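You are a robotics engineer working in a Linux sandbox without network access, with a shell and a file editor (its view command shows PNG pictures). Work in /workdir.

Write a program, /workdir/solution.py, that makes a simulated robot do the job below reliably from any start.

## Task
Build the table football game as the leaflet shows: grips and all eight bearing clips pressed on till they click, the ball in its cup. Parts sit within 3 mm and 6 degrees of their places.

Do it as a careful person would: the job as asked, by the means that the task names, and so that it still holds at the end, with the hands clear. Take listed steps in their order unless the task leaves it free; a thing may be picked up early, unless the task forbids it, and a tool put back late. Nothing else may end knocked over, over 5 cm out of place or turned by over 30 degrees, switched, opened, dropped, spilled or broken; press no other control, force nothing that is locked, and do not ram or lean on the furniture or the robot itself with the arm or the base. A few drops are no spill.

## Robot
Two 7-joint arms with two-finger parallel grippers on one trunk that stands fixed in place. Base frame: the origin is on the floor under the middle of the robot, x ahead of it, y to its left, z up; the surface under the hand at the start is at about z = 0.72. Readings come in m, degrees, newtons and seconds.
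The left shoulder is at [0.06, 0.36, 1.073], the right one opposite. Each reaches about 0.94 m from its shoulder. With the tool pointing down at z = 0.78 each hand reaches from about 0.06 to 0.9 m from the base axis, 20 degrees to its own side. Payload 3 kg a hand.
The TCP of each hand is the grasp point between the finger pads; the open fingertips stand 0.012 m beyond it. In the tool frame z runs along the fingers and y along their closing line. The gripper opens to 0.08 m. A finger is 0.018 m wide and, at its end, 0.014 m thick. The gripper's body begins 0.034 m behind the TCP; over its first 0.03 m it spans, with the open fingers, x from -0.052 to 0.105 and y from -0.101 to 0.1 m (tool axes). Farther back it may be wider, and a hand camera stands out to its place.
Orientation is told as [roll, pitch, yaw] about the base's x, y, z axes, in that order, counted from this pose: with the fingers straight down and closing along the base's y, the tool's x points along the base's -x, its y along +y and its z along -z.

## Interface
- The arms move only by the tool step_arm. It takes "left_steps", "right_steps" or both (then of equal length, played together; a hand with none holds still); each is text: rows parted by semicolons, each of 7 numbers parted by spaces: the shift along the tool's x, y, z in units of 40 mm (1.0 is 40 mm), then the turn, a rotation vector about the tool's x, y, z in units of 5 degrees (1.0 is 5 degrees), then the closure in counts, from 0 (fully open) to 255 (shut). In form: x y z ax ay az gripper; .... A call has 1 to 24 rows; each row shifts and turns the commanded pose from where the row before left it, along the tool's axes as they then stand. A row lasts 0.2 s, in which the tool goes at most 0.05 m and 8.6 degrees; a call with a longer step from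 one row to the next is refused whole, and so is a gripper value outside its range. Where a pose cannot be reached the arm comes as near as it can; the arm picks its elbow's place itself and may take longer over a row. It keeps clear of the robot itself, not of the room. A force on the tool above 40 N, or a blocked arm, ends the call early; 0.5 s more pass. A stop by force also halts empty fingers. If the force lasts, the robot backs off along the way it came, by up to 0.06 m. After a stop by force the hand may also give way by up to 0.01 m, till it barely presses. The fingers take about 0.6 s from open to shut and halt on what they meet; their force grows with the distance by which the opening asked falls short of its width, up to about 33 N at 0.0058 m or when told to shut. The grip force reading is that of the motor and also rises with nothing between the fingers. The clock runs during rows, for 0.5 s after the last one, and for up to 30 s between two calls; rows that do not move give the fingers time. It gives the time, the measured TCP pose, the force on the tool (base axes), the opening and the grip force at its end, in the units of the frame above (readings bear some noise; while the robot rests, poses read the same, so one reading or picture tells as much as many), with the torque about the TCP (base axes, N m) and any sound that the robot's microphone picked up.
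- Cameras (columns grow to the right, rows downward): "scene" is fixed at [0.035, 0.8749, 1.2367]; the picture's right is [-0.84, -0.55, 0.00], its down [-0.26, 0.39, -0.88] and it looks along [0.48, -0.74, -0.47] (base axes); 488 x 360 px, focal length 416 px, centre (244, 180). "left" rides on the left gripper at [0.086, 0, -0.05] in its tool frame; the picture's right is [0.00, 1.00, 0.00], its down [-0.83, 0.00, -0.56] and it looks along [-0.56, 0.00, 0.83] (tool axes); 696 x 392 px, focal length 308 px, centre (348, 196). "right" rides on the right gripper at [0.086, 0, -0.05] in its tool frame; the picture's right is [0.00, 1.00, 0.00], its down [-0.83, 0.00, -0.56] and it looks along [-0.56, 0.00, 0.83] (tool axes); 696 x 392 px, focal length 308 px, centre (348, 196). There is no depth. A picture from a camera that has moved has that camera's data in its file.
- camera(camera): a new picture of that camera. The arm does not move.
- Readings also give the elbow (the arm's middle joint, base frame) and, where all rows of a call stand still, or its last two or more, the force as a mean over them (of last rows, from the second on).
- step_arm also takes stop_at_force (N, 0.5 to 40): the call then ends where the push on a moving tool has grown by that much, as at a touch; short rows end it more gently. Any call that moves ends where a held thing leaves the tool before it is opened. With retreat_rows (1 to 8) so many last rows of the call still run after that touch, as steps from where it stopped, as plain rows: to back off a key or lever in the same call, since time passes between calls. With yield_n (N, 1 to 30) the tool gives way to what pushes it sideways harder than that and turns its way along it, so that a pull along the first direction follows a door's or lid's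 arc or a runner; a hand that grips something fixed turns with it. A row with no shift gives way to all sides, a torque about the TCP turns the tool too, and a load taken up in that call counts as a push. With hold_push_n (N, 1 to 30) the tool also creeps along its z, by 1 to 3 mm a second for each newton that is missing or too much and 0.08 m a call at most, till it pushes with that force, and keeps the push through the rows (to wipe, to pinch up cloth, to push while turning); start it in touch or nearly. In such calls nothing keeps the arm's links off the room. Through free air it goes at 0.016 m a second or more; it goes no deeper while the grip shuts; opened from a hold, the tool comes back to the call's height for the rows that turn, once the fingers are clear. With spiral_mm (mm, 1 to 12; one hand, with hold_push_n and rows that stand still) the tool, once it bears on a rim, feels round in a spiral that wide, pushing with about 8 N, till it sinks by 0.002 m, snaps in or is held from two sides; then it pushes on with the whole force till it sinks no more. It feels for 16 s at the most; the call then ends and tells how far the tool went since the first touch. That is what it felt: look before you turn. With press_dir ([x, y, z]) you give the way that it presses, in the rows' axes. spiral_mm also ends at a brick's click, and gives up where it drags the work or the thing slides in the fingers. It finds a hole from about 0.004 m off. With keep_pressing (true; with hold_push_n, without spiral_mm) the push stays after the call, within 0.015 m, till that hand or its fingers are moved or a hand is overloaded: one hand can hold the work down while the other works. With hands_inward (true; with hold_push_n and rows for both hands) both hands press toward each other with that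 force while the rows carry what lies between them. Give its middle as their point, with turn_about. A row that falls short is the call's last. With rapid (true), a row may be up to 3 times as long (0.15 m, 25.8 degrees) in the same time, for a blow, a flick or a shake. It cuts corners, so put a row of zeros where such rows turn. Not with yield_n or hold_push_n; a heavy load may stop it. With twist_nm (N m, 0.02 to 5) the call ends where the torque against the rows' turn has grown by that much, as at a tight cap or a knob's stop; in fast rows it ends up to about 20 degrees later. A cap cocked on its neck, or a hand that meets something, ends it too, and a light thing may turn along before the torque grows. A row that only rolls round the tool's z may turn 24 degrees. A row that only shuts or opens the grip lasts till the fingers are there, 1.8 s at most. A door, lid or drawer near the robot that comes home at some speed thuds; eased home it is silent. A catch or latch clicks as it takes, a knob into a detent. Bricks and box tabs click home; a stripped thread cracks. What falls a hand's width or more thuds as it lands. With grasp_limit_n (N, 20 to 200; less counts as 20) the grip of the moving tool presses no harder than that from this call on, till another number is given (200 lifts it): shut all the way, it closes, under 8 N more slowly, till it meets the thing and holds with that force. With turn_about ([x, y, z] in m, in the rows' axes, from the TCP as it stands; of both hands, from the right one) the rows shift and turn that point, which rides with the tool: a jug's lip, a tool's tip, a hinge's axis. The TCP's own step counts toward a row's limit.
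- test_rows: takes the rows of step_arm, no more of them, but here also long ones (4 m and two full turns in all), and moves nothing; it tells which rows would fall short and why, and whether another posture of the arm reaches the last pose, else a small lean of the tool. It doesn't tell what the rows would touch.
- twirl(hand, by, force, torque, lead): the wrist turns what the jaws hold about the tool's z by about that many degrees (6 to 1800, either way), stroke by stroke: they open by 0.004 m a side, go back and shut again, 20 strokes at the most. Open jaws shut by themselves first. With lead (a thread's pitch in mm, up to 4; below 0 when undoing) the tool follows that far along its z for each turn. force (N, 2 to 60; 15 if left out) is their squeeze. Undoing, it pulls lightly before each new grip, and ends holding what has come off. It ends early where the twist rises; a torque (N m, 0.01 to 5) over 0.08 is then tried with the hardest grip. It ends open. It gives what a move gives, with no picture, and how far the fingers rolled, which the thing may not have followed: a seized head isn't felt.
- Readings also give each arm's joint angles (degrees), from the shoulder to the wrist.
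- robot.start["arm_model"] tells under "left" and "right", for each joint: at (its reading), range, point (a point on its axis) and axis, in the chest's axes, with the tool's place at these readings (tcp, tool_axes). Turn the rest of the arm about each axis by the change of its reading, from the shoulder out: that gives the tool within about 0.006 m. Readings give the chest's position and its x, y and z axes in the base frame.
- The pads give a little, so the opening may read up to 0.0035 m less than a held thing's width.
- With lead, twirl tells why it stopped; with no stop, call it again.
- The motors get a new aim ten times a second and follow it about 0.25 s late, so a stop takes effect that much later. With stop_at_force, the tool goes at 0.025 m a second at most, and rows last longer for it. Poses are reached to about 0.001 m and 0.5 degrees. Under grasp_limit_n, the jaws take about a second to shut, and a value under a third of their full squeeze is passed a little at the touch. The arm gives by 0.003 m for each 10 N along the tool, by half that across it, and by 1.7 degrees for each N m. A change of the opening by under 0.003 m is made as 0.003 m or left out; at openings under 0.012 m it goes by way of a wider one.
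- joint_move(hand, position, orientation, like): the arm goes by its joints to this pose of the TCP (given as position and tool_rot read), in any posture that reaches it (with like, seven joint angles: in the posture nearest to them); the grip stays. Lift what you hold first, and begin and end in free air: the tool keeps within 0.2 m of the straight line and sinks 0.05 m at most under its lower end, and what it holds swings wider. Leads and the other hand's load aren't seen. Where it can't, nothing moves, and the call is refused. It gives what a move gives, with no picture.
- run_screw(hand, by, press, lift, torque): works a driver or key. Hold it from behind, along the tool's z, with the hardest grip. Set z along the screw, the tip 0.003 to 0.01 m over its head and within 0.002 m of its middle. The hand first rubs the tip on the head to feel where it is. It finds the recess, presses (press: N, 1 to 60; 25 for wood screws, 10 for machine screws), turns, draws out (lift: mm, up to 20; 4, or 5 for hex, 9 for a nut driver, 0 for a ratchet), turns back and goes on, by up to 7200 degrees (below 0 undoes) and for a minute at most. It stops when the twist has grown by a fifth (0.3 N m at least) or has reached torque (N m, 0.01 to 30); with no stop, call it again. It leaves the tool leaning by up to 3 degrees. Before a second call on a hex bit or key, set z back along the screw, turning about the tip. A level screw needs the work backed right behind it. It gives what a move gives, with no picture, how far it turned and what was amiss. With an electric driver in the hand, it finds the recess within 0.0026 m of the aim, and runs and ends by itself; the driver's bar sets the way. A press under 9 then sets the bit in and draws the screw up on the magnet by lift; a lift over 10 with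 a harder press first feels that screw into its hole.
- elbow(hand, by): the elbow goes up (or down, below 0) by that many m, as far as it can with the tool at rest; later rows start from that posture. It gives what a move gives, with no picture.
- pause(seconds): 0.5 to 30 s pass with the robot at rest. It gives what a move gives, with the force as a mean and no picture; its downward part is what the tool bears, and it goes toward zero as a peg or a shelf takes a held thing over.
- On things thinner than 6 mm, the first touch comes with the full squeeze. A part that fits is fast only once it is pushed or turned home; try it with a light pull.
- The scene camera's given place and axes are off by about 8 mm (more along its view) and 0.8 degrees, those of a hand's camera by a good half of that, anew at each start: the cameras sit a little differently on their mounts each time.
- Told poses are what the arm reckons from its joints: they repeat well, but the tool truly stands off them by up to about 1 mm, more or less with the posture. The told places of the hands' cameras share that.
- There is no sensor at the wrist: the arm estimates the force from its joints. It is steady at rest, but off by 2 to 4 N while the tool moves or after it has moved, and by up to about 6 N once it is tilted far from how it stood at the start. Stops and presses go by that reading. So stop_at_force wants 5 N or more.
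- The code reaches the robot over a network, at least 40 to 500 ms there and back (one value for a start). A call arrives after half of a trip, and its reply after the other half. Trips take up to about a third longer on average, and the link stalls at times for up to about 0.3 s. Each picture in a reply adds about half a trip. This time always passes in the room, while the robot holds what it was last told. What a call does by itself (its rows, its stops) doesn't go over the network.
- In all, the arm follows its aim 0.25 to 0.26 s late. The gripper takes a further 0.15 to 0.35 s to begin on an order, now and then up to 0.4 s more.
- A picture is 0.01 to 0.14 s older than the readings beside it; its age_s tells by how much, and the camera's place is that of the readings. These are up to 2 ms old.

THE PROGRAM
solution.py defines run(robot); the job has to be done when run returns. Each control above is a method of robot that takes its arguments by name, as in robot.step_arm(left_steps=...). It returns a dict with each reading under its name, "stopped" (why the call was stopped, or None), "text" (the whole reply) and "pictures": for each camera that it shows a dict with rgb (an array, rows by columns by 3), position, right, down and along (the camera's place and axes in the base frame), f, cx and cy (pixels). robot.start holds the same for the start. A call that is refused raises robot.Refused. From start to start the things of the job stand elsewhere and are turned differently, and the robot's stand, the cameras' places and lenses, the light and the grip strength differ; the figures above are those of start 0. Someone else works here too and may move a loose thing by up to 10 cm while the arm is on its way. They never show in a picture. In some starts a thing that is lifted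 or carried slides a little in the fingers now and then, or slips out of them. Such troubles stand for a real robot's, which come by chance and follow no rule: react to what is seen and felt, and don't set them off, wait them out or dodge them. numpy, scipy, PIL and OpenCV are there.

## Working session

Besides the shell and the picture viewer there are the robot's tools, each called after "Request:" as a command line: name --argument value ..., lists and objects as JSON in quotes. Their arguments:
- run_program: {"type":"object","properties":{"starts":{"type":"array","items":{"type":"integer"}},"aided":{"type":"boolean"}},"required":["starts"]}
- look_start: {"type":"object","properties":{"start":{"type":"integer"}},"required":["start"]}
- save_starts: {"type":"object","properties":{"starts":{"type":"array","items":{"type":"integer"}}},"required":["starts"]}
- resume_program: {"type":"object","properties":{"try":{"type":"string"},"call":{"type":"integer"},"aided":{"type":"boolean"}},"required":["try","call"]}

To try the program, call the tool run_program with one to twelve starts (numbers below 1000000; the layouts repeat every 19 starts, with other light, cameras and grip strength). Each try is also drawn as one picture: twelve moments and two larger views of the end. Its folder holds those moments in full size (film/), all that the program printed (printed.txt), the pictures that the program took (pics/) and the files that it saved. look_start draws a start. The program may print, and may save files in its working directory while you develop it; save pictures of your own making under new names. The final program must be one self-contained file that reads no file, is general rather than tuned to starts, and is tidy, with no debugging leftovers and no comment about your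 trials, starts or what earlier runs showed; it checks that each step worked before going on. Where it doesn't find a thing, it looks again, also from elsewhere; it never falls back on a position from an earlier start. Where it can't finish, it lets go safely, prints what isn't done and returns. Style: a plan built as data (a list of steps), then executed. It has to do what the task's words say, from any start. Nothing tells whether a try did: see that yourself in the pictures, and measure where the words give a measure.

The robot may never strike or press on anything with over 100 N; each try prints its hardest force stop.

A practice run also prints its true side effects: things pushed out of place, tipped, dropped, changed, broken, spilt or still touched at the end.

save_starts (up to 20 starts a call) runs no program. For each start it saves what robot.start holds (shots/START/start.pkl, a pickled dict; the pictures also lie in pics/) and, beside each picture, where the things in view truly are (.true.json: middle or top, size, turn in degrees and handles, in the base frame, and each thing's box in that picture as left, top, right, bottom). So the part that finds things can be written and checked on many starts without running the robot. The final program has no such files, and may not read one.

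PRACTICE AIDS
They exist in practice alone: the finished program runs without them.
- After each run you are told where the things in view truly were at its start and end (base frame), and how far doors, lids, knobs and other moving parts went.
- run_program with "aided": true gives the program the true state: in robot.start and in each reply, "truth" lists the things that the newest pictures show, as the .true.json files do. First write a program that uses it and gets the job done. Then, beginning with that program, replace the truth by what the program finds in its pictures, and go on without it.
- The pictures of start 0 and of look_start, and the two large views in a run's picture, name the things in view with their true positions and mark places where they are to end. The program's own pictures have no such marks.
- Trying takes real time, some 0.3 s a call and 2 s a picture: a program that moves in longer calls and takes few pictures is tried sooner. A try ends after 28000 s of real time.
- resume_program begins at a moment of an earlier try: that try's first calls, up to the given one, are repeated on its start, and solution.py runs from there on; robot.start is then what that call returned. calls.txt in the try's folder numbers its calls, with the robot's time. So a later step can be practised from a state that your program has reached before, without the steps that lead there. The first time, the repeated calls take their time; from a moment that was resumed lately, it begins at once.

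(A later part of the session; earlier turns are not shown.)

```bash
cd /workdir/dev/parts; cat d_*.py
```

```text
# ---------------------------------------------------------------- finding things

FLAT = spread(xy=8, yaw=20)

# Per paint: the kinds that a blob of it may be, the blob's area in mm^2, and the maps that the scan uses.
BLOBS = [("wood", ["rack"], 3000, 40000),
         ("red", ["goal", "grip"], 400, 9000), ("blue", ["goal", "grip"], 400, 9000),
         ("black", ["clip", "ring"], 150, 3500), ("white", ["ball"], 100, 900)]
RESTS = {"grip": [shift(z=10 * MM)], "ball": [shift(z=10 * MM)]}
YAWS = {"frame": range(0, 360, 6), "rack": range(0, 180, 6), "ring": [0], "ball": [0]}
TWO_WAYS = {"goal", "grip", *MEN}


def blobs(view, colour, least, most, bridge=5):
    """Middle pixel and radius (m) of the patches of a colour map."""
    mask = cv2.morphologyEx((colour > 0.5).astype(np.uint8), cv2.MORPH_OPEN, np.ones((3, 3)))
    count, _, stats, middles = cv2.connectedComponentsWithStats(cv2.morphologyEx(mask, cv2.MORPH_CLOSE, np.ones((bridge, bridge))))
    for middle, area in zip(middles[1:], stats[1:, cv2.CC_STAT_AREA]):
        depth = view.project(view.on_level(middle, TABLE + 0.015)[0])[1]
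        area *= (depth / view.f / MM) ** 2
        if depth < 0.65 and least < area < most:
            yield middle, np.sqrt(area / np.pi) * MM


def best_guesses(view, maps, pixel, radius, kind, team):
    """The three poses of one kind of thing that cover a blob best, if any does."""
    shape, guesses = model(kind, team), []
    for rest, yaw in product(RESTS.get(kind, [np.eye(4)]), YAWS.get(kind, range(0, 180, 15))):
        T = shift(z=TABLE) @ turn("z", yaw) @ rest
        middle = at(T, shape.middle)
        guesses.append(pose(view.on_level(pixel, middle[2])[0] - middle) @ T)
    ranked = scan(view, maps, shape, guesses, 0.8 * radius)
    ranked = scan(view, maps, shape, [T for _, T in ranked[:4]], 0.2 * radius)
    return [T for score, T in ranked[:3] if score > 0.25]


def find_frame(view, fitted=()):
    """The frame's pose in a picture, or None; fitted holds what is built in, in the frame's axes."""
    free = ~view.covered(view.hand)
    maps = {name: view.colours[name] * free for name in ("green", "red", "blue")}
    results = [fit(view, model("frame"), T, spread(10, 6, 0.6, 8), (16, 12, 8, 5, 3, 2),
                   [(thing.shape, T @ thing.T) for thing in fitted])
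               for pixel, radius in blobs(view, maps["green"], 3000, 60000, 15)
               for T in best_guesses(view, maps, pixel, 0.11, "frame", "")[:2]]
    best = max(results, key=lambda result: result.score, default=None)
    if best and best.score > 0.45 and best.count > 200:
        return levelled(best.T)
    return None


def identify(view, maps, pixel, radius, kind, team, others):
    """The best pose of one kind of thing at a blob."""
    tries = best_guesses(view, maps, pixel, radius, kind, team)
    if kind in TWO_WAYS:
        tries += [T @ turn("z", 180) for T in tries[:1]]
    reaches = (12, 8, 5, 3, 2) if radius > 0.04 else (5, 3, 2)
    results = [fit(view, model(kind, team), T, FLAT, reaches, others) for T in tries]
    return max((Thing(kind, team, result.T, result.score * min(1, result.count / 12)) for result in results),
               key=lambda thing: thing.score, default=Thing(kind, team, np.eye(4)))


def rods_in(rack, views, others):
    """The rods that lie in a rack."""
    for x in (-30 * MM, 30 * MM):
        place = rack.T @ shift(x, 0, 55.1 * MM)
        view = max(views, key=lambda view: len(view.outline(model("striker", "red"), place, others).points))
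        fits = {name: fit(view, model(*name), place, spread(xy=4, z=1, yaw=1), (8, 5, 3, 2), others) for name in SLOTS}
        name = max(fits, key=lambda name: likeness(view, model(*name), fits[name].T, others))
        rod = Thing(*name, fits[name].T)
        if confirm(rod, views, others) > 0.5:
            yield rod


def right_way(view, thing, T, others):
    """Above 0 where a view speaks for the pose T rather than for the thing turned end for end."""
    if thing.kind == "grip":
        return bore_evidence(view, T, others)
    return likeness(view, thing.shape, T, others) - likeness(view, thing.shape, T @ turn("z", 180), others)


def confirm(thing, views, others):
    """Refines a thing's pose, turns it the right way round and scores it, by the views that show it best."""
    views = [view for view in views if view.inside(view.project(thing.middle)[0], 10)]
    results = [fit(view, thing.shape, thing.T, spread(xy=2, yaw=4), (4, 3, 2), others) for view in views]
    if thing.kind in TWO_WAYS:
        thing.lead += sum(right_way(view, thing, result.T, others) for view, result in zip(views, results) if result.score > 0.45)
        if thing.lead < 0:
            thing.T, thing.lead = thing.T @ turn("z", 180), -thing.lead
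            results = [fit(view, thing.shape, result.T @ turn("z", 180), spread(xy=2, yaw=4), (4, 3, 2), others)
                       for view, result in zip(views, results)]
    results.sort(key=lambda result: -result.score * result.count ** 0.5)
    results = [result for result in results if result.count > 15][:4]
    if results:
        thing.T, thing.score = results[0].T, np.mean([result.score for result in results])
    return thing.score


def find_things(views, known, wanted, witnesses=()):
    """New things of the wanted kinds; known is the scene so far, witnesses are further views."""
    found = []
    for (paint, kinds, least, most), view in product(BLOBS, views):
        kinds = [kind for kind in kinds if kind in wanted]
        if not kinds:
            continue
        others = known + scene_of(found)
        free = 1 - cv2.dilate(view.covered(others + view.hand).astype(np.float32), np.ones((5, 5)))
        maps = {paint: view.colours[paint] * free}
        team = paint if paint in ("red", "blue") else ""
        for pixel, radius in blobs(view, maps[paint], least, most):
            options = [identify(view, maps, pixel, radius, kind, team, others) for kind in kinds]
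            options = [thing for thing in options if thing.score > 0.3 and not overlaps(thing, found)]
            for thing in options:
                confirm(thing, [*views, *witnesses], others)
            best = max(options, key=lambda thing: thing.score, default=None)
            if best and best.score > 0.5:
                found.append(best)
                if best.kind == "rack":
                    found += rods_in(best, [*views, *witnesses], others + scene_of([best]))
    return found


def overlaps(thing, things):
    radius = np.ptp(thing.shape.points, axis=0)[:2].min()
    return any(np.linalg.norm(thing.middle - other.middle) < 0.8 * radius for other in things)


def calibrate(views, T):
    """How a camera sits on its mount, the frame's pose, and the worst misfit, from views of the frame."""
    x, slack = np.zeros(10), np.diag(spread(xy=0.25, z=0.25, tilt=0.04, yaw=0.04) ** 2)
    prior = np.r_[spread(5, 5, 0.5, 0.5), spread(20, 0.4, 0, 5)[[0, 1, 2, 5]]]

    def frame_pose(x):
        return pose(x[6:9]) @ T @ turn("z", x[9] / DEG)

    def misfits(x):
        for view, result in zip(views, results):
            expected = view.T @ inv(view.told @ nudge(x[:6])) @ frame_pose(x)
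            miss = np.r_[expected[:3, 3] - result.T[:3, 3], twist(expected @ inv(result.T))[3:]]
            yield np.linalg.solve(np.linalg.cholesky(np.linalg.inv(result.information + np.eye(6)) + slack), miss)

    for reaches in ((20, 14, 10, 7, 5, 3), (5, 3, 2, 2)):
        for view in views:
            view.T = view.told @ nudge(x[:6])
        results = [fit(view, model("frame"), frame_pose(x), spread(6, 6, 0.6, 1), reaches) for view in views]
        x = least_squares(lambda x: np.concatenate([*misfits(x), x / prior]), x, loss="soft_l1", x_scale=prior).x
    worst = max(np.abs(miss).max() + 10 * (result.score < 0.45) for miss, result in zip(misfits(x), results))
    return nudge(x[:6]), frame_pose(x), worst


def find_leaflet(views, known):
    """The pose at which the leaflet's printed grid lies best on the dark lines of the pictures."""
    cell, reach = 0.004, 64
    xs, ys = np.meshgrid(np.arange(0.55, 1.4, cell), np.arange(-0.5, 0.5, cell), indexing="ij")
    rows = {8: 41, 30: 4, 52: 4, 75: 4, 97: 41, 119: 4, 141: 4, 164: 4, 186: 41}
    votes = dict.fromkeys(rows, 0)
    for view in views:
        light = np.log(cv2.GaussianBlur(view.image.mean(2), (0, 0), 0.7) + 8)
        lines = ramp(cv2.morphologyEx(light, cv2.MORPH_BLACKHAT, np.ones((5, 5))), 0.03, 0.1)
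        lines = (cv2.GaussianBlur(lines, (0, 0), 1.2) - cv2.GaussianBlur(lines, (0, 0), 5)) * ~view.covered(known + view.hand)
        for up in rows:
            pixels = view.project(np.stack([xs, ys, 0 * xs + TABLE + 0.866 * up * MM], -1))[0].astype(np.float32)
            votes[up] += cv2.remap(lines, pixels[..., 0], pixels[..., 1], cv2.INTER_LINEAR)
    best = (-np.inf, None)
    for yaw in np.arange(-12, 12.5, 1):
        total = 0
        for up, count in rows.items():
            for across in np.linspace(-203, 203, count):
                i, j = np.round(at(turn("z", yaw), [0.5 * up * MM, across * MM, 0])[:2] / cell).astype(int) + [16, reach]
                total = total + votes[up][i:i + len(xs) - reach - 16, j:j + len(xs[0]) - 2 * reach] * (1 if count > 4 else 2)
        i, j = np.unravel_index(total.argmax(), total.shape)
        if total[i, j] > best[0]:
            best = total[i, j], shift(xs[i + 16, 0], ys[0, j + reach], TABLE) @ turn("z", yaw)
    return Thing("leaflet", "", best[1], best[0])
```

```bash
cd /workdir/dev/parts; cat e_*.py f_*.py
```

```text
# ---------------------------------------------------------------- arms

CAMERA = shift(0.0855, 0, -0.0505) @ turn("y", -34.1) @ turn("z", 90)
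PAD = 3 * MM


def gazing(target, distance, yaw, slant):
    """The tool pose at which the hand camera looks at a point, slant degrees off the vertical."""
    camera = tool((0, 0, 0), yaw, 34.1 - slant) @ CAMERA
    return tool(target - distance * camera[:3, 2] - camera[:3, 3], yaw, 34.1 - slant)


class Chain:
    """The kinematics of one arm; all methods work on stacks of postures (radians)."""

    SEEDS = np.radians([[a, -20 if a else 0, -a, 130, -a, 50, wrist] for a in (0, 60, -60) for wrist in (-160, -45, 70)])

    def __init__(self, arm_model, chest):
        self.zero, self.limits = np.radians(arm_model["at"]), np.radians(arm_model["range"]).T
        self.axes, self.points = np.array(arm_model["axis"]), np.array(arm_model["point"]) + chest
        self.axes /= np.linalg.norm(self.axes, axis=1, keepdims=True)
        self.tool = pose(np.array(arm_model["tcp"]) + chest,
                         Rotation.from_matrix(np.transpose(arm_model["tool_axes"])).as_matrix())

    def forward(self, Q):
        """The tool's poses, and the joints' axes and points."""
        T, axes, points = np.tile(np.eye(4), (len(Q), 1, 1)), [], []
        for axis, point, angles in zip(self.axes, self.points, (Q - self.zero).T):
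            axes.append(T[:, :3, :3] @ axis)
            points.append(T[:, :3, :3] @ point + T[:, :3, 3])
            T[:, :3, :3] = T[:, :3, :3] @ Rotation.from_rotvec(np.outer(angles, axis)).as_matrix()
            T[:, :3, 3] = points[-1] - T[:, :3, :3] @ point
        return T @ self.tool, np.stack(axes, 1), np.stack(points, 1)

    def strain(self, Q):
        """How twisted and how near their limits the joints are, and the slope of that."""
        low, high = np.maximum(0, 1 - (Q - self.limits[0]) / 0.4), np.maximum(0, 1 - (self.limits[1] - Q) / 0.4)
        weights = np.array([0.1, 0, 0.25, 0, 0.25, 0, 0])
        return (weights * Q ** 2 + 4 * (low ** 3 + high ** 3)).sum(1), 2 * weights * Q + 30 * (high ** 2 - low ** 2)

    def settle(self, goals, Q, rounds=35):
        """Postures near Q that reach the goals, and their strain (infinite where they fall short)."""
        for left in range(rounds, 0, -1):
            T, axes, points = self.forward(Q)
            turns = Rotation.from_matrix(goals[:, :3, :3] @ T[:, :3, :3].transpose(0, 2, 1)).as_rotvec()
            miss = np.c_[goals[:, :3, 3] - T[:, :3, 3], 0.3 * turns][..., None]
            Jt = np.concatenate([np.cross(axes, T[:, None, :3, 3] - points), 0.3 * axes], 2)
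            J = Jt.transpose(0, 2, 1)
            ease = -np.clip(0.08 * self.strain(Q)[1], -0.2, 0.2)[..., None] * (left > 5)
            step = (Jt @ np.linalg.solve(J @ Jt + 1e-5 * np.eye(6), miss - J @ ease) + ease)[..., 0]
            step /= np.maximum(1, np.abs(step).max(1, keepdims=True) / 0.4)
            Q = np.clip(Q + step, self.limits[0] + 0.03, self.limits[1] - 0.03)
        return Q, np.where(np.linalg.norm(miss, axis=(1, 2)) < 0.002, self.strain(Q)[0], np.inf)

    def solve(self, goals):
        """The least strained posture for each goal."""
        count = len(self.SEEDS)
        Q, strain = self.settle(np.repeat(goals, count, 0), np.tile(self.SEEDS, (len(goals), 1)))
        best = strain.reshape(-1, count).argmin(1) + count * np.arange(len(goals))
        return Q[best], strain[best]


def filled(solids, spacing):
    """Points all through four-sided solids."""
    points = []
    for solid in solids:
        corners = solid.points[[0, 1, 3, 2, 4, 5, 7, 6]].reshape(2, 2, 2, 3)
        for axis in range(3):
            count = int(np.linalg.norm(np.diff(corners, axis=axis), axis=-1).max() / spacing) + 2
            corners = np.linspace(corners.take(0, axis), corners.take(1, axis), count, axis=axis)
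        points.append(corners.reshape(-1, 3))
    return np.vstack(points)


BODY = filled([Solid(rectangle(-20, 20, -101, 101, -34), rectangle(-32, 32, -104, 104, -115), "white"),
               box(-53, -28, -17, 17, -83, -44, "black"), box(75, 113, -16, 16, -85, -49, "black"),
               box(25, 75, -6, 6, -105, -72, "black")], 0.012)
BODY = np.vstack([BODY, filled([box(-60, 60, -75, 75, -230, -115, "white")], 0.04)])


@cache
def finger_points(opening_mm):
    inner = opening_mm / 2
    return filled([solid for y in (-1, 1) for solid in (
        box(-9, 9, y * inner, y * (inner + 14.5), -5, 12, "black"),
        Solid(rectangle(-9, 9, y * (inner + 8), y * (inner + 14.5), -5),
              rectangle(-11, 11, y * (inner + 12), y * (inner + 26), -24), "white"))], 0.004)


class Relief:
    """The height of whatever stands on the table, on a 1 mm grid. Far from the known ground, something is assumed to."""

    CORNER, SIZE = np.array([0.0, -1.0]), (1400, 2000)

    def __init__(self, scene, ground=None):
        self.heights, self.grown = np.full(self.SIZE, TABLE, np.float32), {}
        if ground is not None:
            self.heights += 0.08
            cv2.polylines(self.heights, [self.hull(ground)], True, TABLE, 220)
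            cv2.fillConvexPoly(self.heights, self.hull(ground), TABLE)
        bodies = [at(T, solid.points) for shape, T in scene for solid in shape.solids]
        for points in sorted(bodies, key=lambda points: points[:, 2].max()):
            cv2.fillConvexPoly(self.heights, self.hull(points), float(points[:, 2].max()))

    def hull(self, points):
        return cv2.convexHull(np.round((points[:, :2] - self.CORNER)[:, ::-1] / MM).astype(np.int32))

    def free_spots(self, ground, near, count=24):
        """Points of the known ground with much room around them and not far from a point."""
        room, headroom = (cv2.distanceTransform((self.heights < TABLE + height).astype(np.uint8), cv2.DIST_L2, 3)[::10, ::10]
                          for height in (0.002, 0.03))
        inside = cv2.fillConvexPoly(np.zeros(self.SIZE, np.uint8), self.hull(ground), 1)[::10, ::10]
        places = np.moveaxis(np.indices(room.shape), 0, -1) * 0.01 + self.CORNER
        merit = np.minimum(room, 55) / 12 + np.minimum(headroom, 125) / 25 - np.linalg.norm(places - near[:2], axis=2) / 0.12
        merit[(room < 36) | (cv2.erode(inside, np.ones((3, 3))) == 0)] = -np.inf
        spots = []
        while len(spots) < count and merit.max() > -np.inf:
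            spots.append(places[np.unravel_index(merit.argmax(), merit.shape)])
            merit[np.linalg.norm(places - spots[-1], axis=2) < 0.045] = -np.inf
        return spots

    def clearance(self, poses, points, margin_mm):
        """For each pose, how high the points stay over the relief widened by the margin."""
        if margin_mm not in self.grown:
            self.grown[margin_mm] = cv2.dilate(self.heights, np.ones((2 * margin_mm + 1,) * 2))
        placed = points @ poses[:, :3, :3].transpose(0, 2, 1) + poses[:, None, :3, 3]
        cells = np.clip(((placed[..., :2] - self.CORNER) / MM + 0.5).astype(int), 0, np.subtract(self.SIZE, 1))
        return (placed[..., 2] - self.grown[margin_mm][cells[..., 0], cells[..., 1]]).min(1)

    def crowding(self, poses, openings):
        """0 where the hand has ample room, more where it has little, infinite where it would touch."""
        cost, openings = np.zeros(len(poses)), np.round(np.divide(openings, MM))
        for opening, (finger_margin, body_margin, price) in product(np.unique(openings), ((1, 5, np.inf), (3, 9, 1.0), (6, 16, 0.3))):
            free = np.flatnonzero(np.isfinite(cost) & (openings == opening))
            touches = ((self.clearance(poses[free], finger_points(opening), finger_margin) < 1.5 * MM)
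                       | (self.clearance(poses[free], BODY, body_margin) < (body_margin - 1) * MM))
            cost[free[touches]] += price
        return cost


class Hand:
    """One arm with its gripper and camera. aim is the pose that it was last told, T the measured one."""

    def __init__(self, robot, readings, side):
        self.robot, self.readings, self.side = robot, readings, side
        self.chain = Chain(readings["arm_model"][side], readings["chest position"])
        self.mount_error, self.closure = np.eye(4), 0
        self.aim, self.held = self.T, None
        self.parked = self.clicked = False

    def read(self, name):
        return np.array(self.readings[f"{self.side}_{name}"])

    @property
    def T(self):
        return pose(self.read("position")) @ turn("xyz", *self.read("tool_rot")) @ DOWN

    @property
    def opening(self):
        return float(self.read("grip_width"))

    @property
    def force(self):
        return self.read("contact_force")

    def load(self):
        """The held part, as a scene."""
        return [(self.held.shape, self.T @ self.held.T)] if self.held else []

    def call(self, control, **arguments):
        try:
            reply = getattr(self.robot, control)(**arguments)
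        except self.robot.Refused as refusal:
            raise Trouble(f"{control} was refused: {refusal}") from refusal
        self.readings.update(reply)
        self.clicked |= any(sound in str(reply.get("heard")) for sound in ("snap", "click"))
        return reply

    def path(self, goals, stride=0.04, swing=7.0):
        """Poses that lead straight through the goals, at most stride (m) and swing (degrees) apart."""
        poses = []
        for start, goal in zip([self.aim, *goals], goals):
            distance, angle = gap(start, goal)
            count = int(max(distance / stride, angle / swing)) + 1
            poses += [start @ nudge(twist(inv(start) @ goal) * k / count) for k in range(1, count + 1)]
        return poses

    def play(self, poses, **options):
        """Runs one row for each pose, in several calls if they are many; gives the last reply."""
        for first in range(0, len(poses), 24):
            way = [self.aim, *poses[first:first + 24]]
            rows = [twist(inv(a) @ b) / np.repeat([0.04, 5 * DEG], 3) for a, b in zip(way, way[1:])]
            text = "; ".join(" ".join(f"{value:.5f}" for value in row) + f" {self.closure}" for row in rows)
            reply = self.call("step_arm", **{f"{self.side}_steps": text}, **options)
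            self.aim = way[-1]
            if reply["stopped"]:
                fine, here = [a @ nudge(twist(inv(a) @ b) * k) for a, b in zip(way, way[1:]) for k in np.linspace(0, 1, 200)], self.T
                self.aim = min(fine, key=lambda T: np.linalg.norm(T[:3, 3] - here[:3, 3]))
                break
        return reply

    def move(self, *goals, stride=0.04, settle=False):
        """Through free air."""
        self.parked = False
        reply = self.play(self.path(goals, stride) + [goals[-1]] * (2 if settle else 0))
        distance, angle = gap(self.T, goals[-1])
        if reply["stopped"] or distance > 0.012 or angle > 4:
            raise Trouble(f"the {self.side} hand fell short by {distance / MM:.0f} mm ({reply['stopped']})")

    def feel(self, goal, stride=0.02, force=6):
        """Slowly toward a goal; tells whether a touch ended it."""
        self.parked = False
        return bool(self.play(self.path([goal], stride), stop_at_force=force)["stopped"])

    def set_opening(self, opening, now=True):
        self.closure = int(np.clip(round(255 * (1 - opening / 0.08)), 0, 255))
        if now:
            self.play([self.aim])

    def swing_to(self, goal, posture):
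        """By the joints, in the given posture."""
        self.parked = False
        orientation = Rotation.from_matrix((goal @ DOWN)[:3, :3]).as_euler("xyz", degrees=True)
        reply = self.call("joint_move", hand=self.side, position=goal[:3, 3].tolist(),
                          orientation=orientation.tolist(), like=np.degrees(posture).tolist())
        self.aim = self.T if reply["stopped"] else goal
        if reply["stopped"]:
            raise Trouble(f"the {self.side} arm was stopped: {reply['stopped']}")

    def view(self, picture=None):
        picture = picture or self.call("camera", camera=self.side)["pictures"][self.side]
        return View(picture, self.mount_error, [(fingers_model(self.opening), self.T)])


# ---------------------------------------------------------------- grasps and seats

PITCHES = (0, 12, 24, 35, -10, -20)
BORE = 26


@dataclass(frozen=True)
class Step:
    """action names a method of the Builder; rod is a key of SLOTS; wall is +1 for the wall with the cup."""
    action: str
    kind: str = ""
    team: str = ""
    rod: tuple = ()
    wall: int = 0

    def __str__(self):
        place = f" on the {self.rod[1]} {self.rod[0]} rod" if self.rod else ""
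        place += {0: "", 1: " at the cup's wall", -1: " at the wall without the cup"}[self.wall]
        return " ".join(filter(None, (self.action.replace("_", " "), self.team, self.kind))) + place


@dataclass(eq=False)
class Grasp:
    """T is the tool's pose in the part's axes; shutting the fingers turns the part by skew degrees."""
    T: np.ndarray
    width: float
    opening: float
    cost: float
    skew: float

    @property
    def shut(self):
        return turn("z", -self.skew) @ self.T


def grasp_at(point, yaw, pitch, width, play=12, roll=0, skew=0, cost=0.0):
    """The pads' middle lies at a point (mm) of the part; pitch above 0 raises the camera."""
    T = tool(np.multiply(point, MM), yaw + skew, pitch) @ turn("x", roll) @ shift(z=-PAD)
    return Grasp(T, width * MM, min(80, width + play) * MM, cost + (abs(pitch) + abs(roll) + abs(skew)) / 25, skew)


def pad_reach(pitch):
    """How far (mm) the pads' lowest corner lies under their middle."""
    return 9 * (np.cos(pitch * DEG) + abs(np.sin(pitch * DEG)))


@cache
def building_grasps(kind):
    """The grasps with which a part can be built in."""
    ways = list(product((0, 180), PITCHES))
    if kind == "goal":
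        return [grasp_at((x, 0, z), yaw, pitch, 57.6, cost=cost) for yaw, pitch in ways
                for x, z, cost in ((-7.5, 39, 0), (-8, 44, 0.3), (-8, 48, 0.7), (-11, 47, 0.9))]
    if kind == "clip":
        return [grasp_at((0, 0, pad_reach(pitch) + 4), yaw, pitch, 18.8) for yaw, pitch in ways]
    if kind == "grip":
        return [grasp_at((0, 2, pad_reach(pitch) - 6.5), yaw + 90, pitch, 20) for yaw, pitch in ways]
    if kind == "ball":
        return [grasp_at((0, 0, pad_reach(pitch) - 3), yaw, pitch, 20, 14)
                for yaw, pitch in product(range(0, 360, 30), (0, 20))]
    return [grasp_at((0, 22 if kind == "keeper" else 9, 2), yaw, 0, 6, 16, roll)
            for yaw, roll in product((90, -90), (0, 12, -12, 24, -24))]


@cache
def moving_grasps(kind, team):
    """Grasps from all round, which serve to put a part elsewhere."""
    points = model(kind, team).points / MM
    size, low, grasps = np.ptp(points, axis=0), points[:, 2].min(), []
    for yaw, skew, pitch in product(range(0, 360, 90), (0, 12, -12, 24, -24), (0, 18, 32, 42, -15)):
        width, length = size[:2] if yaw % 180 else size[1::-1]
        play = width * (np.cos(skew * DEG) - 1) + length * abs(np.sin(skew * DEG)) + 10
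        height = low + max(pad_reach(pitch) + 3.5, size[2] - 7.5)
        grasps.append(grasp_at((0, 0, height), yaw, pitch, width, play, skew=skew, cost=0.5 * (width > length)))
    return grasps


def rod_seat(kind, team):
    return shift(SLOTS[kind, team] * MM, 0, ROD_LEVEL * MM) @ turn("z", 0 if team == "blue" else 180)


def seats(step):
    """The poses, in the frame's axes, to which a step's part may be brought, with a cost for each."""
    if step.kind == "goal":
        return [(turn("z", 0 if step.team == "red" else 180) @ shift(-152.5 * MM, 0, 12.7 * MM), 0)]
    if step.kind == "clip":
        return [(shift(SLOTS[step.rod] * MM, step.wall * WALL * MM, 66.6 * MM) @ turn("z", yaw), 0) for yaw in (0, 180)]
    if step.kind == "grip":
        return [(rod_seat(*step.rod) @ shift(y=(BARE_END + 28 - BORE - slide) * MM), slide / 10) for slide in (0, 14)]
    if step.kind == "ball":
        return [(shift(0, WALL * MM, 90 * MM) @ turn("z", yaw), 0) for yaw in range(0, 360, 45)]
    return [(rod_seat(step.kind, step.team), 0)]


def lead_in(kind):
    """Where a part begins its way in, from its seat."""
    return shift(y=(BORE + 6) * MM) if kind == "grip" else np.eye(4)
```

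```bash
cd /workdir/dev/parts; cat g_*.py h_*.py
```

```text
# ---------------------------------------------------------------- the table and what is on it

LOOSE = {"goal", "grip", "clip", "ring", "ball"}
STOCK = {("goal", "red"): 1, ("goal", "blue"): 1, ("grip", "red"): 2, ("grip", "blue"): 2, ("clip", ""): 8,
         ("ball", ""): 1, **dict.fromkeys(SLOTS, 1)}
SAFE_LEVEL = TABLE + 0.095


class Workshop:
    """Keeps track of everything on the table and moves the hands over it."""

    def __init__(self, robot):
        self.readings = dict(robot.start)
        self.hands = [Hand(robot, self.readings, side) for side in SIDES]
        self.frame = None
        self.built = {}      # step: its part, in the frame's axes
        self.things = []
        self.ground = None   # points that are known to lie on the table
        self.last_trip = (self.hands[0], self.hands[0].T)
        self.bad_trips = []

    def game(self, T=None):
        T = self.frame.T if T is None else T
        return [(self.frame.shape, T)] + [(part.shape, T @ part.T) for part in self.built.values()]

    def scene(self, without=None):
        return scene_of(thing for thing in self.things if thing is not without) + (self.game() if self.frame else [])

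    def relief(self, without=None, more=()):
        return Relief([*self.scene(without), *more], self.ground)

    def other(self, hand):
        return self.hands[1 - self.hands.index(hand)]

    def hand_for(self, point):
        return self.hands[int(point[1] < 0)]

    # ---- moving

    def effort(self, hand, poses, room, lift=0.13):
        """room plus what it costs the arm to reach poses from above; infinite where it cannot."""
        across = -SIDES[hand.side] * poses[:, 1, 3]
        cost = room + np.where(across < 0.34, 6 * np.maximum(across - 0.1, 0), np.inf)
        for bad_hand, bad in self.bad_trips:
            alike = (poses[:, :3, :3] * bad[:3, :3]).sum((1, 2)) > 2.7
            cost += 1.5 * (bad_hand is hand) * alike * (np.linalg.norm(poses[:, :2, 3] - bad[:2, 3], axis=1) < 0.03)
        free = np.isfinite(cost)
        if free.any():
            postures, strain = hand.chain.solve(poses[free])
            cost[free] += np.maximum(strain, hand.chain.settle(raised(poses[free], lift), postures, 12)[1])
        return cost

    @staticmethod
    def bulk(hand):
        return np.vstack([BODY, finger_points(80)] + ([at(hand.held.T, hand.held.shape.points)] if hand.held else []))

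    def hover(self, hand, goal):
        """The pose over a goal at which the hand and its load pass over everything but the leaflet."""
        return raised(goal, max(0.03, SAFE_LEVEL - at(goal, self.bulk(hand))[:, 2].min()))

    def travel(self, hand, goal, alone=True):
        """Up, over by the joints, and down to the goal."""
        if alone and not self.other(hand).parked:
            self.park(self.other(hand))
        self.last_trip = hand, goal
        relief, here, points = self.relief(), hand.aim, self.bulk(hand)
        distance, angle = gap(here, goal)
        if distance < 0.04 and angle < 20 and relief.clearance(np.array([here, goal]), points, 10).min() > 0:
            hand.move(goal, settle=True)
            return
        postures = np.vstack([np.radians(hand.read("joint angles")), hand.chain.solve(goal[None])[0]])
        for level in np.arange(TABLE + 0.15, TABLE + 0.45, 0.025):
            ends = np.array([raised(T, max(0, level - T[2, 3])) for T in (here, goal)])
            (start, end), strain = hand.chain.settle(ends, postures, 15)
            path = hand.chain.forward(np.linspace(start, end, 30))[0]
            if np.isfinite(strain[1]) and relief.clearance(path, points, 15).min() > 0.025:
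                break
        else:
            raise Trouble(f"there is no clear way for the {hand.side} hand")
        if ends[0][2, 3] > here[2, 3] + 0.003:
            hand.move(ends[0])
        hand.swing_to(ends[1], end)
        hand.move(goal, settle=True)

    def park(self, hand):
        self.travel(hand, tool((0.4, SIDES[hand.side] * 0.54, 1.04)), alone=False)
        hand.parked = True

    def look_at(self, hand, target, distance, yaws, slants):
        """A picture of a point from the handiest of some directions, or None if there is none."""
        ways = list(product(yaws, slants))
        poses = np.array([gazing(np.array(target), distance, *way) for way in ways])
        clear = self.relief().clearance(poses, self.bulk(hand), 20) > 0.03
        cost = self.effort(hand, poses, np.where(clear, 0.08 * np.arange(len(ways)), np.inf), lift=0)
        if cost.min() > 6:
            return None
        if not hand.held:
            hand.set_opening(0.08, now=False)
        self.travel(hand, poses[cost.argmin()])
        return hand.view()

    # ---- looking

    def survey(self):
        """Finds the frame, calibrates both cameras on it and lists what lies on the table."""
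        views = {hand: [hand.view(self.readings["pictures"][hand.side])] for hand in self.hands}
        self.things = [find_leaflet([seen[0] for seen in views.values()], [])]
        places = [T for T in (find_frame(seen[0]) for seen in views.values()) if T is not None]
        self.frame = Thing("frame", "", places[0]) if places else None
        if not places:
            self.find_frame_again(self.hands[0])
        overviews = []
        for hand in self.hands:
            side = SIDES[hand.side]
            views[hand] += self.calibrate(hand)
            for ahead, slants in ((-0.04, (8, 16, 24)), (0.22, (24, 32, 40))):
                target = (self.frame.T[0, 3] + ahead, side * 0.36, TABLE)
                overviews.append(self.look_at(hand, target, 0.41, (0, side * 15), slants))
            views[hand][0].T = views[hand][0].told @ hand.mount_error
        overviews, witnesses = [view for view in overviews if view], sum(views.values(), [])
        self.things = find_things(overviews, self.game(), {"rack"}, witnesses)
        self.things.append(find_leaflet(overviews + witnesses, self.scene()))
        self.note(find_things(overviews, self.scene(), LOOSE, witnesses))
        self.search(lambda: all(len(self.stock(*name, 0.7)) >= count for name, count in STOCK.items()), rounds=1)

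    def calibrate(self, hand):
        side = SIDES[hand.side]
        for _ in range(3):
            middle = self.frame.T[:3, 3]
            views = [self.look_at(hand, middle, distance, [side * yaw for yaw in yaws], slants) for distance, yaws, slants in (
                (0.27, (40, 25), (36, 45, 28)), (0.34, (0, -20), (5, 15, 25)),
                (0.27, (-85, -70), (25, 15, 35)), (0.3, (-160, -145), (10, 0, 20)))]
            views = [view for view in views if view]
            mount_error, T, worst = calibrate(views, self.frame.T)
            log('calibrated', hand.side, len(views), twist(mount_error) * 1000, T[:3, 3], heading(T), worst)  # DBG
            if len(views) > 2 and worst < 8:
                hand.mount_error, self.frame.T = mount_error, T
                return views
            self.find_frame_again(hand)
        raise Trouble(f"the {hand.side} camera could not be calibrated")

    def note(self, things):
        """Adds newly found things, leaving out what lies beside the work place."""
        racks = [thing.T[1, 3] for thing in self.things if thing.kind == "rack"]
        middle = np.mean(racks) if len(racks) == 2 else self.frame.T[1, 3]
        self.things += [thing for thing in things if abs(thing.T[1, 3] - middle) < 0.58]
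        log('noted', ' '.join(f'{t.team[:1]}{t.kind}:{t.score:.2f}@{t.T[0,3]*1000:.0f},{t.T[1,3]*1000:.0f}' for t in things if t in self.things))  # DBG
        sure = [self.frame] + [thing for thing in self.things if thing.kind == "rack" or (thing.kind in LOOSE and thing.score > 0.75)]
        self.ground = np.vstack([at(thing.T, thing.shape.points) for thing in sure] + ([] if self.ground is None else [self.ground]))

    def stock(self, kind, team, least=0.5):
        return [thing for thing in self.things if (thing.kind, thing.team) == (kind, team) and thing.score > least]

    def search(self, enough, rounds=2):
        """Looks the table over, part by part and from changing sides, till there is enough."""
        ahead, aside = self.frame.T[:2, 3]
        for turn_by, x, y, side in product((0, 60)[:rounds], (0, -0.2, 0.2), (0.2, 0.42), (1, -1)):
            if enough():
                return
            self.look_again((ahead + x, aside + side * y), turn_by)

    def look_again(self, point, turn_by=0):
        """Brings the list of things up to date around a point."""
        hand = self.hand_for(point)
        side = SIDES[hand.side]
        views = [self.look_at(hand, (*point[:2], TABLE), 0.3, [side * (yaw + turn_by) for yaw in yaws], (15, 25, 5, 35, 45))
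                 for yaws in ((-90, -70, -110), (0, 20, -20))]
        views = [view for view in views if view]
        for view in views:  # DBG
            show(view, self.scene(), 'again')  # DBG
        results = [self.fit_frame(view) for view in views]
        if any(result.count > 300 and result.score < 0.5 for result in results):
            self.find_frame_again(hand)
        for thing in [thing for thing in self.things if thing.kind != "leaflet"]:
            if confirm(thing, views, self.scene(thing)) < 0.4:
                log('gone', thing.kind, thing.T[:3, 3], thing.score)  # DBG
                self.things.remove(thing)
        self.things += find_things(views, self.scene(), {"rack"})
        self.note(find_things(views, self.scene(), LOOSE))

    def find_frame_again(self, hand):
        side = SIDES[hand.side]
        x, y = self.frame.T[:2, 3] if self.frame else (0.55, 0)
        for target, yaws in (((x, y), (-60, -90, -30, 0)), ((x, y), (0, 30)), ((0.45, 0), (-30, 0)), ((0.7, 0), (-90, -120))):
            view = self.look_at(hand, (*target, TABLE), 0.38, [side * yaw for yaw in yaws], (15, 25, 34))
            T = view and find_frame(view, self.built.values())
            if T is not None:
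                self.frame = Thing("frame", "", T)
                log('frame found again', T[:3, 3], heading(T))  # DBG
                return
        raise Trouble("the frame is not to be seen")

    def fit_frame(self, view, load=()):
        others = [*scene_of(self.things), *self.game()[1:], *load]
        return fit(view, self.frame.shape, self.frame.T, spread(3, 1, 0.15, 1.5), (12, 8, 5, 3, 2, 2), others)

    def measure_frame(self, hand, view):
        """The frame's pose as a close view has it, or None if the frame was not where it had been."""
        result = self.fit_frame(view, hand.load())
        if result.count < 350:
            facing = heading(hand.aim @ DOWN)
            target = (self.frame.T[:3, 3] + [*hand.aim[:2, 3], TABLE + 0.1]) / 2
            view = self.look_at(hand, target, 0.24, facing + np.array([0, 30, -30, 180]), (30, 20, 40, 10)) or view
            result = self.fit_frame(view, hand.load())
        log('frame', f'{result.score:.2f}', result.count, twist(inv(self.frame.T) @ result.T) * 1000)  # DBG
        show(view, self.game(result.T) + hand.load(), 'frame')  # DBG
        if result.score < 0.6 or result.count < 200:
            self.find_frame_again(hand)
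            return None
        self.frame.T = levelled(result.T)
        return result.T

    def inspect(self, thing, view):
        """Measures a loose thing in a close view; tells whether it is there."""
        others = self.scene(thing)
        before = thing.T  # DBG
        thing.T, thing.score = fit(view, thing.shape, thing.T, spread(xy=4, yaw=8), (12, 8, 5), others).T, 0
        confirm(thing, [view], others)
        log('inspect', thing.kind, f'{thing.score:.2f}', f'{thing.lead:.0f}', twist(inv(before) @ thing.T) * 1000)  # DBG
        show(view, [(thing.shape, thing.T)], thing.kind)  # DBG
        return thing.score > 0.55


# ---------------------------------------------------------------- taking and setting down

@dataclass
class Way:
    """How a part gets into its seat."""
    cost: float
    hand: Hand
    grasp: Grasp
    seat: np.ndarray = None


@dataclass(eq=False)
class Load(Thing):
    """A held part; T is in the tool's axes, seen is T as the camera had it, home is where it was taken."""
    grasp: Grasp = None
    seen: np.ndarray = None
    home: np.ndarray = None


class Handler(Workshop):
    """Chooses grasps, takes parts and puts them elsewhere."""

    def finished_rods(self):
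        """The rods and grips as they will stand out of the frame."""
        steps = [step for rod in SLOTS for step in (Step("", *rod), Step("", "grip", rod[1], rod))]
        return [(model(step.kind, step.team), self.frame.T @ seats(step)[0][0]) for step in steps]

    def ways_in(self, step):
        """For each hand and grasp with which it can be done, the best way to seat a step's part."""
        hands, relief, ways = self.hands, self.relief(), {}
        pairs = list(product(building_grasps(step.kind), seats(step)))
        ends, starts = (np.array([self.frame.T @ seat @ lead for _, (seat, _) in pairs]) for lead in (np.eye(4), lead_in(step.kind)))
        grasps, openings = np.array([grasp.T for grasp, _ in pairs]), [grasp.opening for grasp, _ in pairs]
        room = np.maximum(relief.crowding(ends @ grasps, openings), relief.crowding(starts @ grasps, openings))
        if step.kind == "grip":
            hands = [self.hand_for(ends[0, :3, 3] - self.frame.T[:3, 3])]
            around = Relief(scene_of(self.things)).clearance(starts, model("grip", step.team).points, 4)
            room += np.where(around > 0.002, 0, 5)
        for hand in hands:
            for (grasp, (seat, extra)), cost in zip(pairs, self.effort(hand, starts @ grasps, room)):
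                if cost + extra < ways.get((hand, grasp), Way(np.inf, hand, grasp)).cost:
                    ways[hand, grasp] = Way(cost + extra, hand, grasp, seat)
        if not ways:
            raise Trouble(f"no hand can reach the place of the {step.kind}")
        return list(ways.values())

    def pick_costs(self, places, ways, relief):
        """The cost of each way (columns) for a part at each of the places (rows)."""
        costs = np.zeros((len(places), len(ways)))
        for hand in self.hands:
            own = [k for k, way in enumerate(ways) if way.hand is hand]
            if own:
                poses = np.array([T @ ways[k].grasp.T for T in places for k in own])
                room = relief.crowding(poses, [ways[k].grasp.opening for k in own] * len(places))
                costs[:, own] = self.effort(hand, poses, room).reshape(len(places), -1)
        return costs + [way.cost + way.grasp.cost for way in ways]

    def best_way(self, thing, ways, more=()):
        costs = self.pick_costs([thing.T], ways, self.relief(thing, more))[0]
        return ways[costs.argmin()] if np.isfinite(costs.min()) else None

    def any_ways(self, grasps):
        return [Way(0, hand, grasp) for hand, grasp in product(self.hands, grasps)]

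    def fetch(self, step):
        """Takes the part for a step, after moving it to a better spot if need be; gives its way in."""
        for _ in range(6):
            self.search(lambda: self.stock(step.kind, step.team))
            seat = (self.frame.T @ seats(step)[0][0])[:3, 3]
            thing = min(self.stock(step.kind, step.team), default=None,
                        key=lambda thing: np.linalg.norm(thing.middle - seat) + 3 * max(0, 0.75 - thing.score))
            if thing is None:
                raise Trouble(f"no {step.team} {step.kind} is to be seen")
            ways = self.ways_in(step)
            way = self.best_way(thing, ways)
            if way is None:
                self.relay(thing, ways)
            elif self.take(way.hand, thing, way.grasp):
                return way
        raise Trouble(f"the {step.kind} could not be taken")

    def take(self, hand, thing, grasp):
        """Takes a thing; gives False, with the list of things put right, if it does not lie as expected."""
        expected = thing.T
        log('take', hand.side, thing.team, thing.kind, thing.T[:3, 3], 'grasp', grasp.T[:3, 3] * 1000, grasp.cost, grasp.skew)  # DBG
        hand.set_opening(0.08, now=False)
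        self.travel(hand, self.hover(hand, thing.T @ grasp.T))
        if not self.inspect(thing, hand.view()):
            self.things.remove(thing)
            self.look_again(expected[:3, 3])
            return False
        distance, angle = gap(expected, thing.T)
        if distance > 0.008 or angle > 12:
            return False
        goal = thing.T @ grasp.T
        hand.set_opening(grasp.opening, now=False)
        hand.move(self.hover(hand, goal))
        if hand.feel(goal, force=7):
            raise Trouble(f"the hand met something on its way to the {thing.kind}")
        hand.set_opening(0)
        if hand.opening < grasp.width - 0.003 or hand.opening > grasp.width + (0.02 if grasp.skew else 0.002):
            raise Trouble(f"the fingers did not shut on the {thing.kind} as they should")
        T = inv(grasp.shut)
        T[[0, 2], 3] = (inv(hand.T) @ thing.T)[[0, 2], 3]
        self.things.remove(thing)
        hand.held = Load(thing.kind, thing.team, T, thing.score, thing.lead, grasp, T, thing.T)
        hand.held.seen = self.fit_load(hand, hand.view())
        hand.move(self.hover(hand, goal))
        return True

    def fit_load(self, hand, view):
        """The held part's pose in the tool's axes; between the pads it can only slide down and tip."""
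        load = hand.held
        pivot = pose(at(hand.T, (0, 0, PAD))) @ turn("z", heading(hand.T @ DOWN))
        freedom = np.array([0.1 * MM, 0.5 * MM, 4 * MM, 1e-6, (0.01 if load.kind in ("clip", "ball") else 3) * DEG, 1e-6])
        result = fit(view, load.shape, hand.T @ load.seen, freedom, (14, 9, 5, 3, 2), self.scene(), pivot)
        log('load', load.kind, f'{result.score:.2f}', result.count, f'w{hand.opening * 1000:.1f}', twist(inv(pivot) @ result.T @ inv(hand.T @ load.seen) @ pivot)[[1, 2, 4]] * [1000, 1000, 57.3])  # DBG
        show(view, [(load.shape, result.T)], 'load')  # DBG
        return inv(hand.T) @ result.T if result.score > 0.3 else load.seen

    def check_load(self, hand, view):
        """Makes sure that the part is still held, and follows it if it has slid in the fingers."""
        load = hand.held
        if hand.opening < load.grasp.width - 0.003:
            raise Trouble(f"the {load.kind} has slipped out")
        seen = self.fit_load(hand, view)
        distance, angle = gap(load.seen, seen)
        if distance > 0.5 * MM or angle > 1:
            load.T, load.seen = seen @ inv(load.seen) @ load.T, seen

    def let_go(self, hand):
        """Opens the fingers and lifts the hand clear; gives the part where it was left."""
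        load, T = hand.held, hand.T @ hand.held.T
        hand.set_opening(load.grasp.opening)
        hand.held = None
        hand.move(self.hover(hand, hand.aim), settle=True)
        return Thing(load.kind, load.team, T, load.score, load.lead)

    def relay(self, thing, ways):
        """Moves a part to a free spot from which one of the ways is open."""
        grasps = self.any_ways(moving_grasps(thing.kind, thing.team) if thing.kind in LOOSE else [])
        costs = self.pick_costs([thing.T], grasps, self.relief(thing))[0]
        for hand in sorted(self.hands, key=lambda hand: hand is not self.hand_for(thing.middle)):
            for k in [k for k in costs.argsort() if grasps[k].hand is hand and np.isfinite(costs[k])][:2]:
                place = self.choose_spot(hand, thing, grasps[k].grasp, ways)
                if place is not None:
                    if self.take(hand, thing, grasps[k].grasp):
                        self.set_down(hand, place)
                    return
        raise Trouble(f"there is no room to take the {thing.kind}")

    def choose_spot(self, hand, thing, grasp, ways):
        """The best free place for a part that is held by a grasp, or None."""
        relief = self.relief(thing, self.finished_rods())
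        rest = shift(z=TABLE - thing.shape.points[:, 2].min())
        spots = relief.free_spots(self.ground, at(hand.T, (0, 0, 0)) if thing is hand.held else thing.middle)
        places = np.array([shift(*spot) @ rest @ turn("z", yaw) for spot in spots for yaw in range(0, 360, 45)]).reshape(-1, 4, 4)
        puts = places @ grasp.shut
        costs = self.effort(hand, puts, relief.crowding(puts, grasp.opening) + 0.01 * np.arange(len(places)))
        open_places = [k for k in costs.argsort() if np.isfinite(costs[k])]
        ways = sorted(ways, key=lambda way: way.cost + way.grasp.cost)[:6]
        for first in range(0, len(open_places), 24):
            some = open_places[first:first + 24]
            totals = costs[some] + self.pick_costs(places[some], ways, relief).min(1)
            if np.isfinite(totals.min()):
                return places[some[totals.argmin()]]
        return None

    def set_down(self, hand, place):
        goal = place @ inv(hand.held.T)
        log('set down', hand.held.kind, place[:3, 3], heading(place))  # DBG
        self.travel(hand, self.hover(hand, goal))
        if hand.feel(raised(goal, 0.012)):
            raise Trouble(f"something is in the way of the {hand.held.kind}")
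        hand.feel(raised(goal, -0.002), 0.003)
        thing = self.let_go(hand)
        thing.T = place
        self.things.append(thing)
        self.inspect(thing, hand.view())
```

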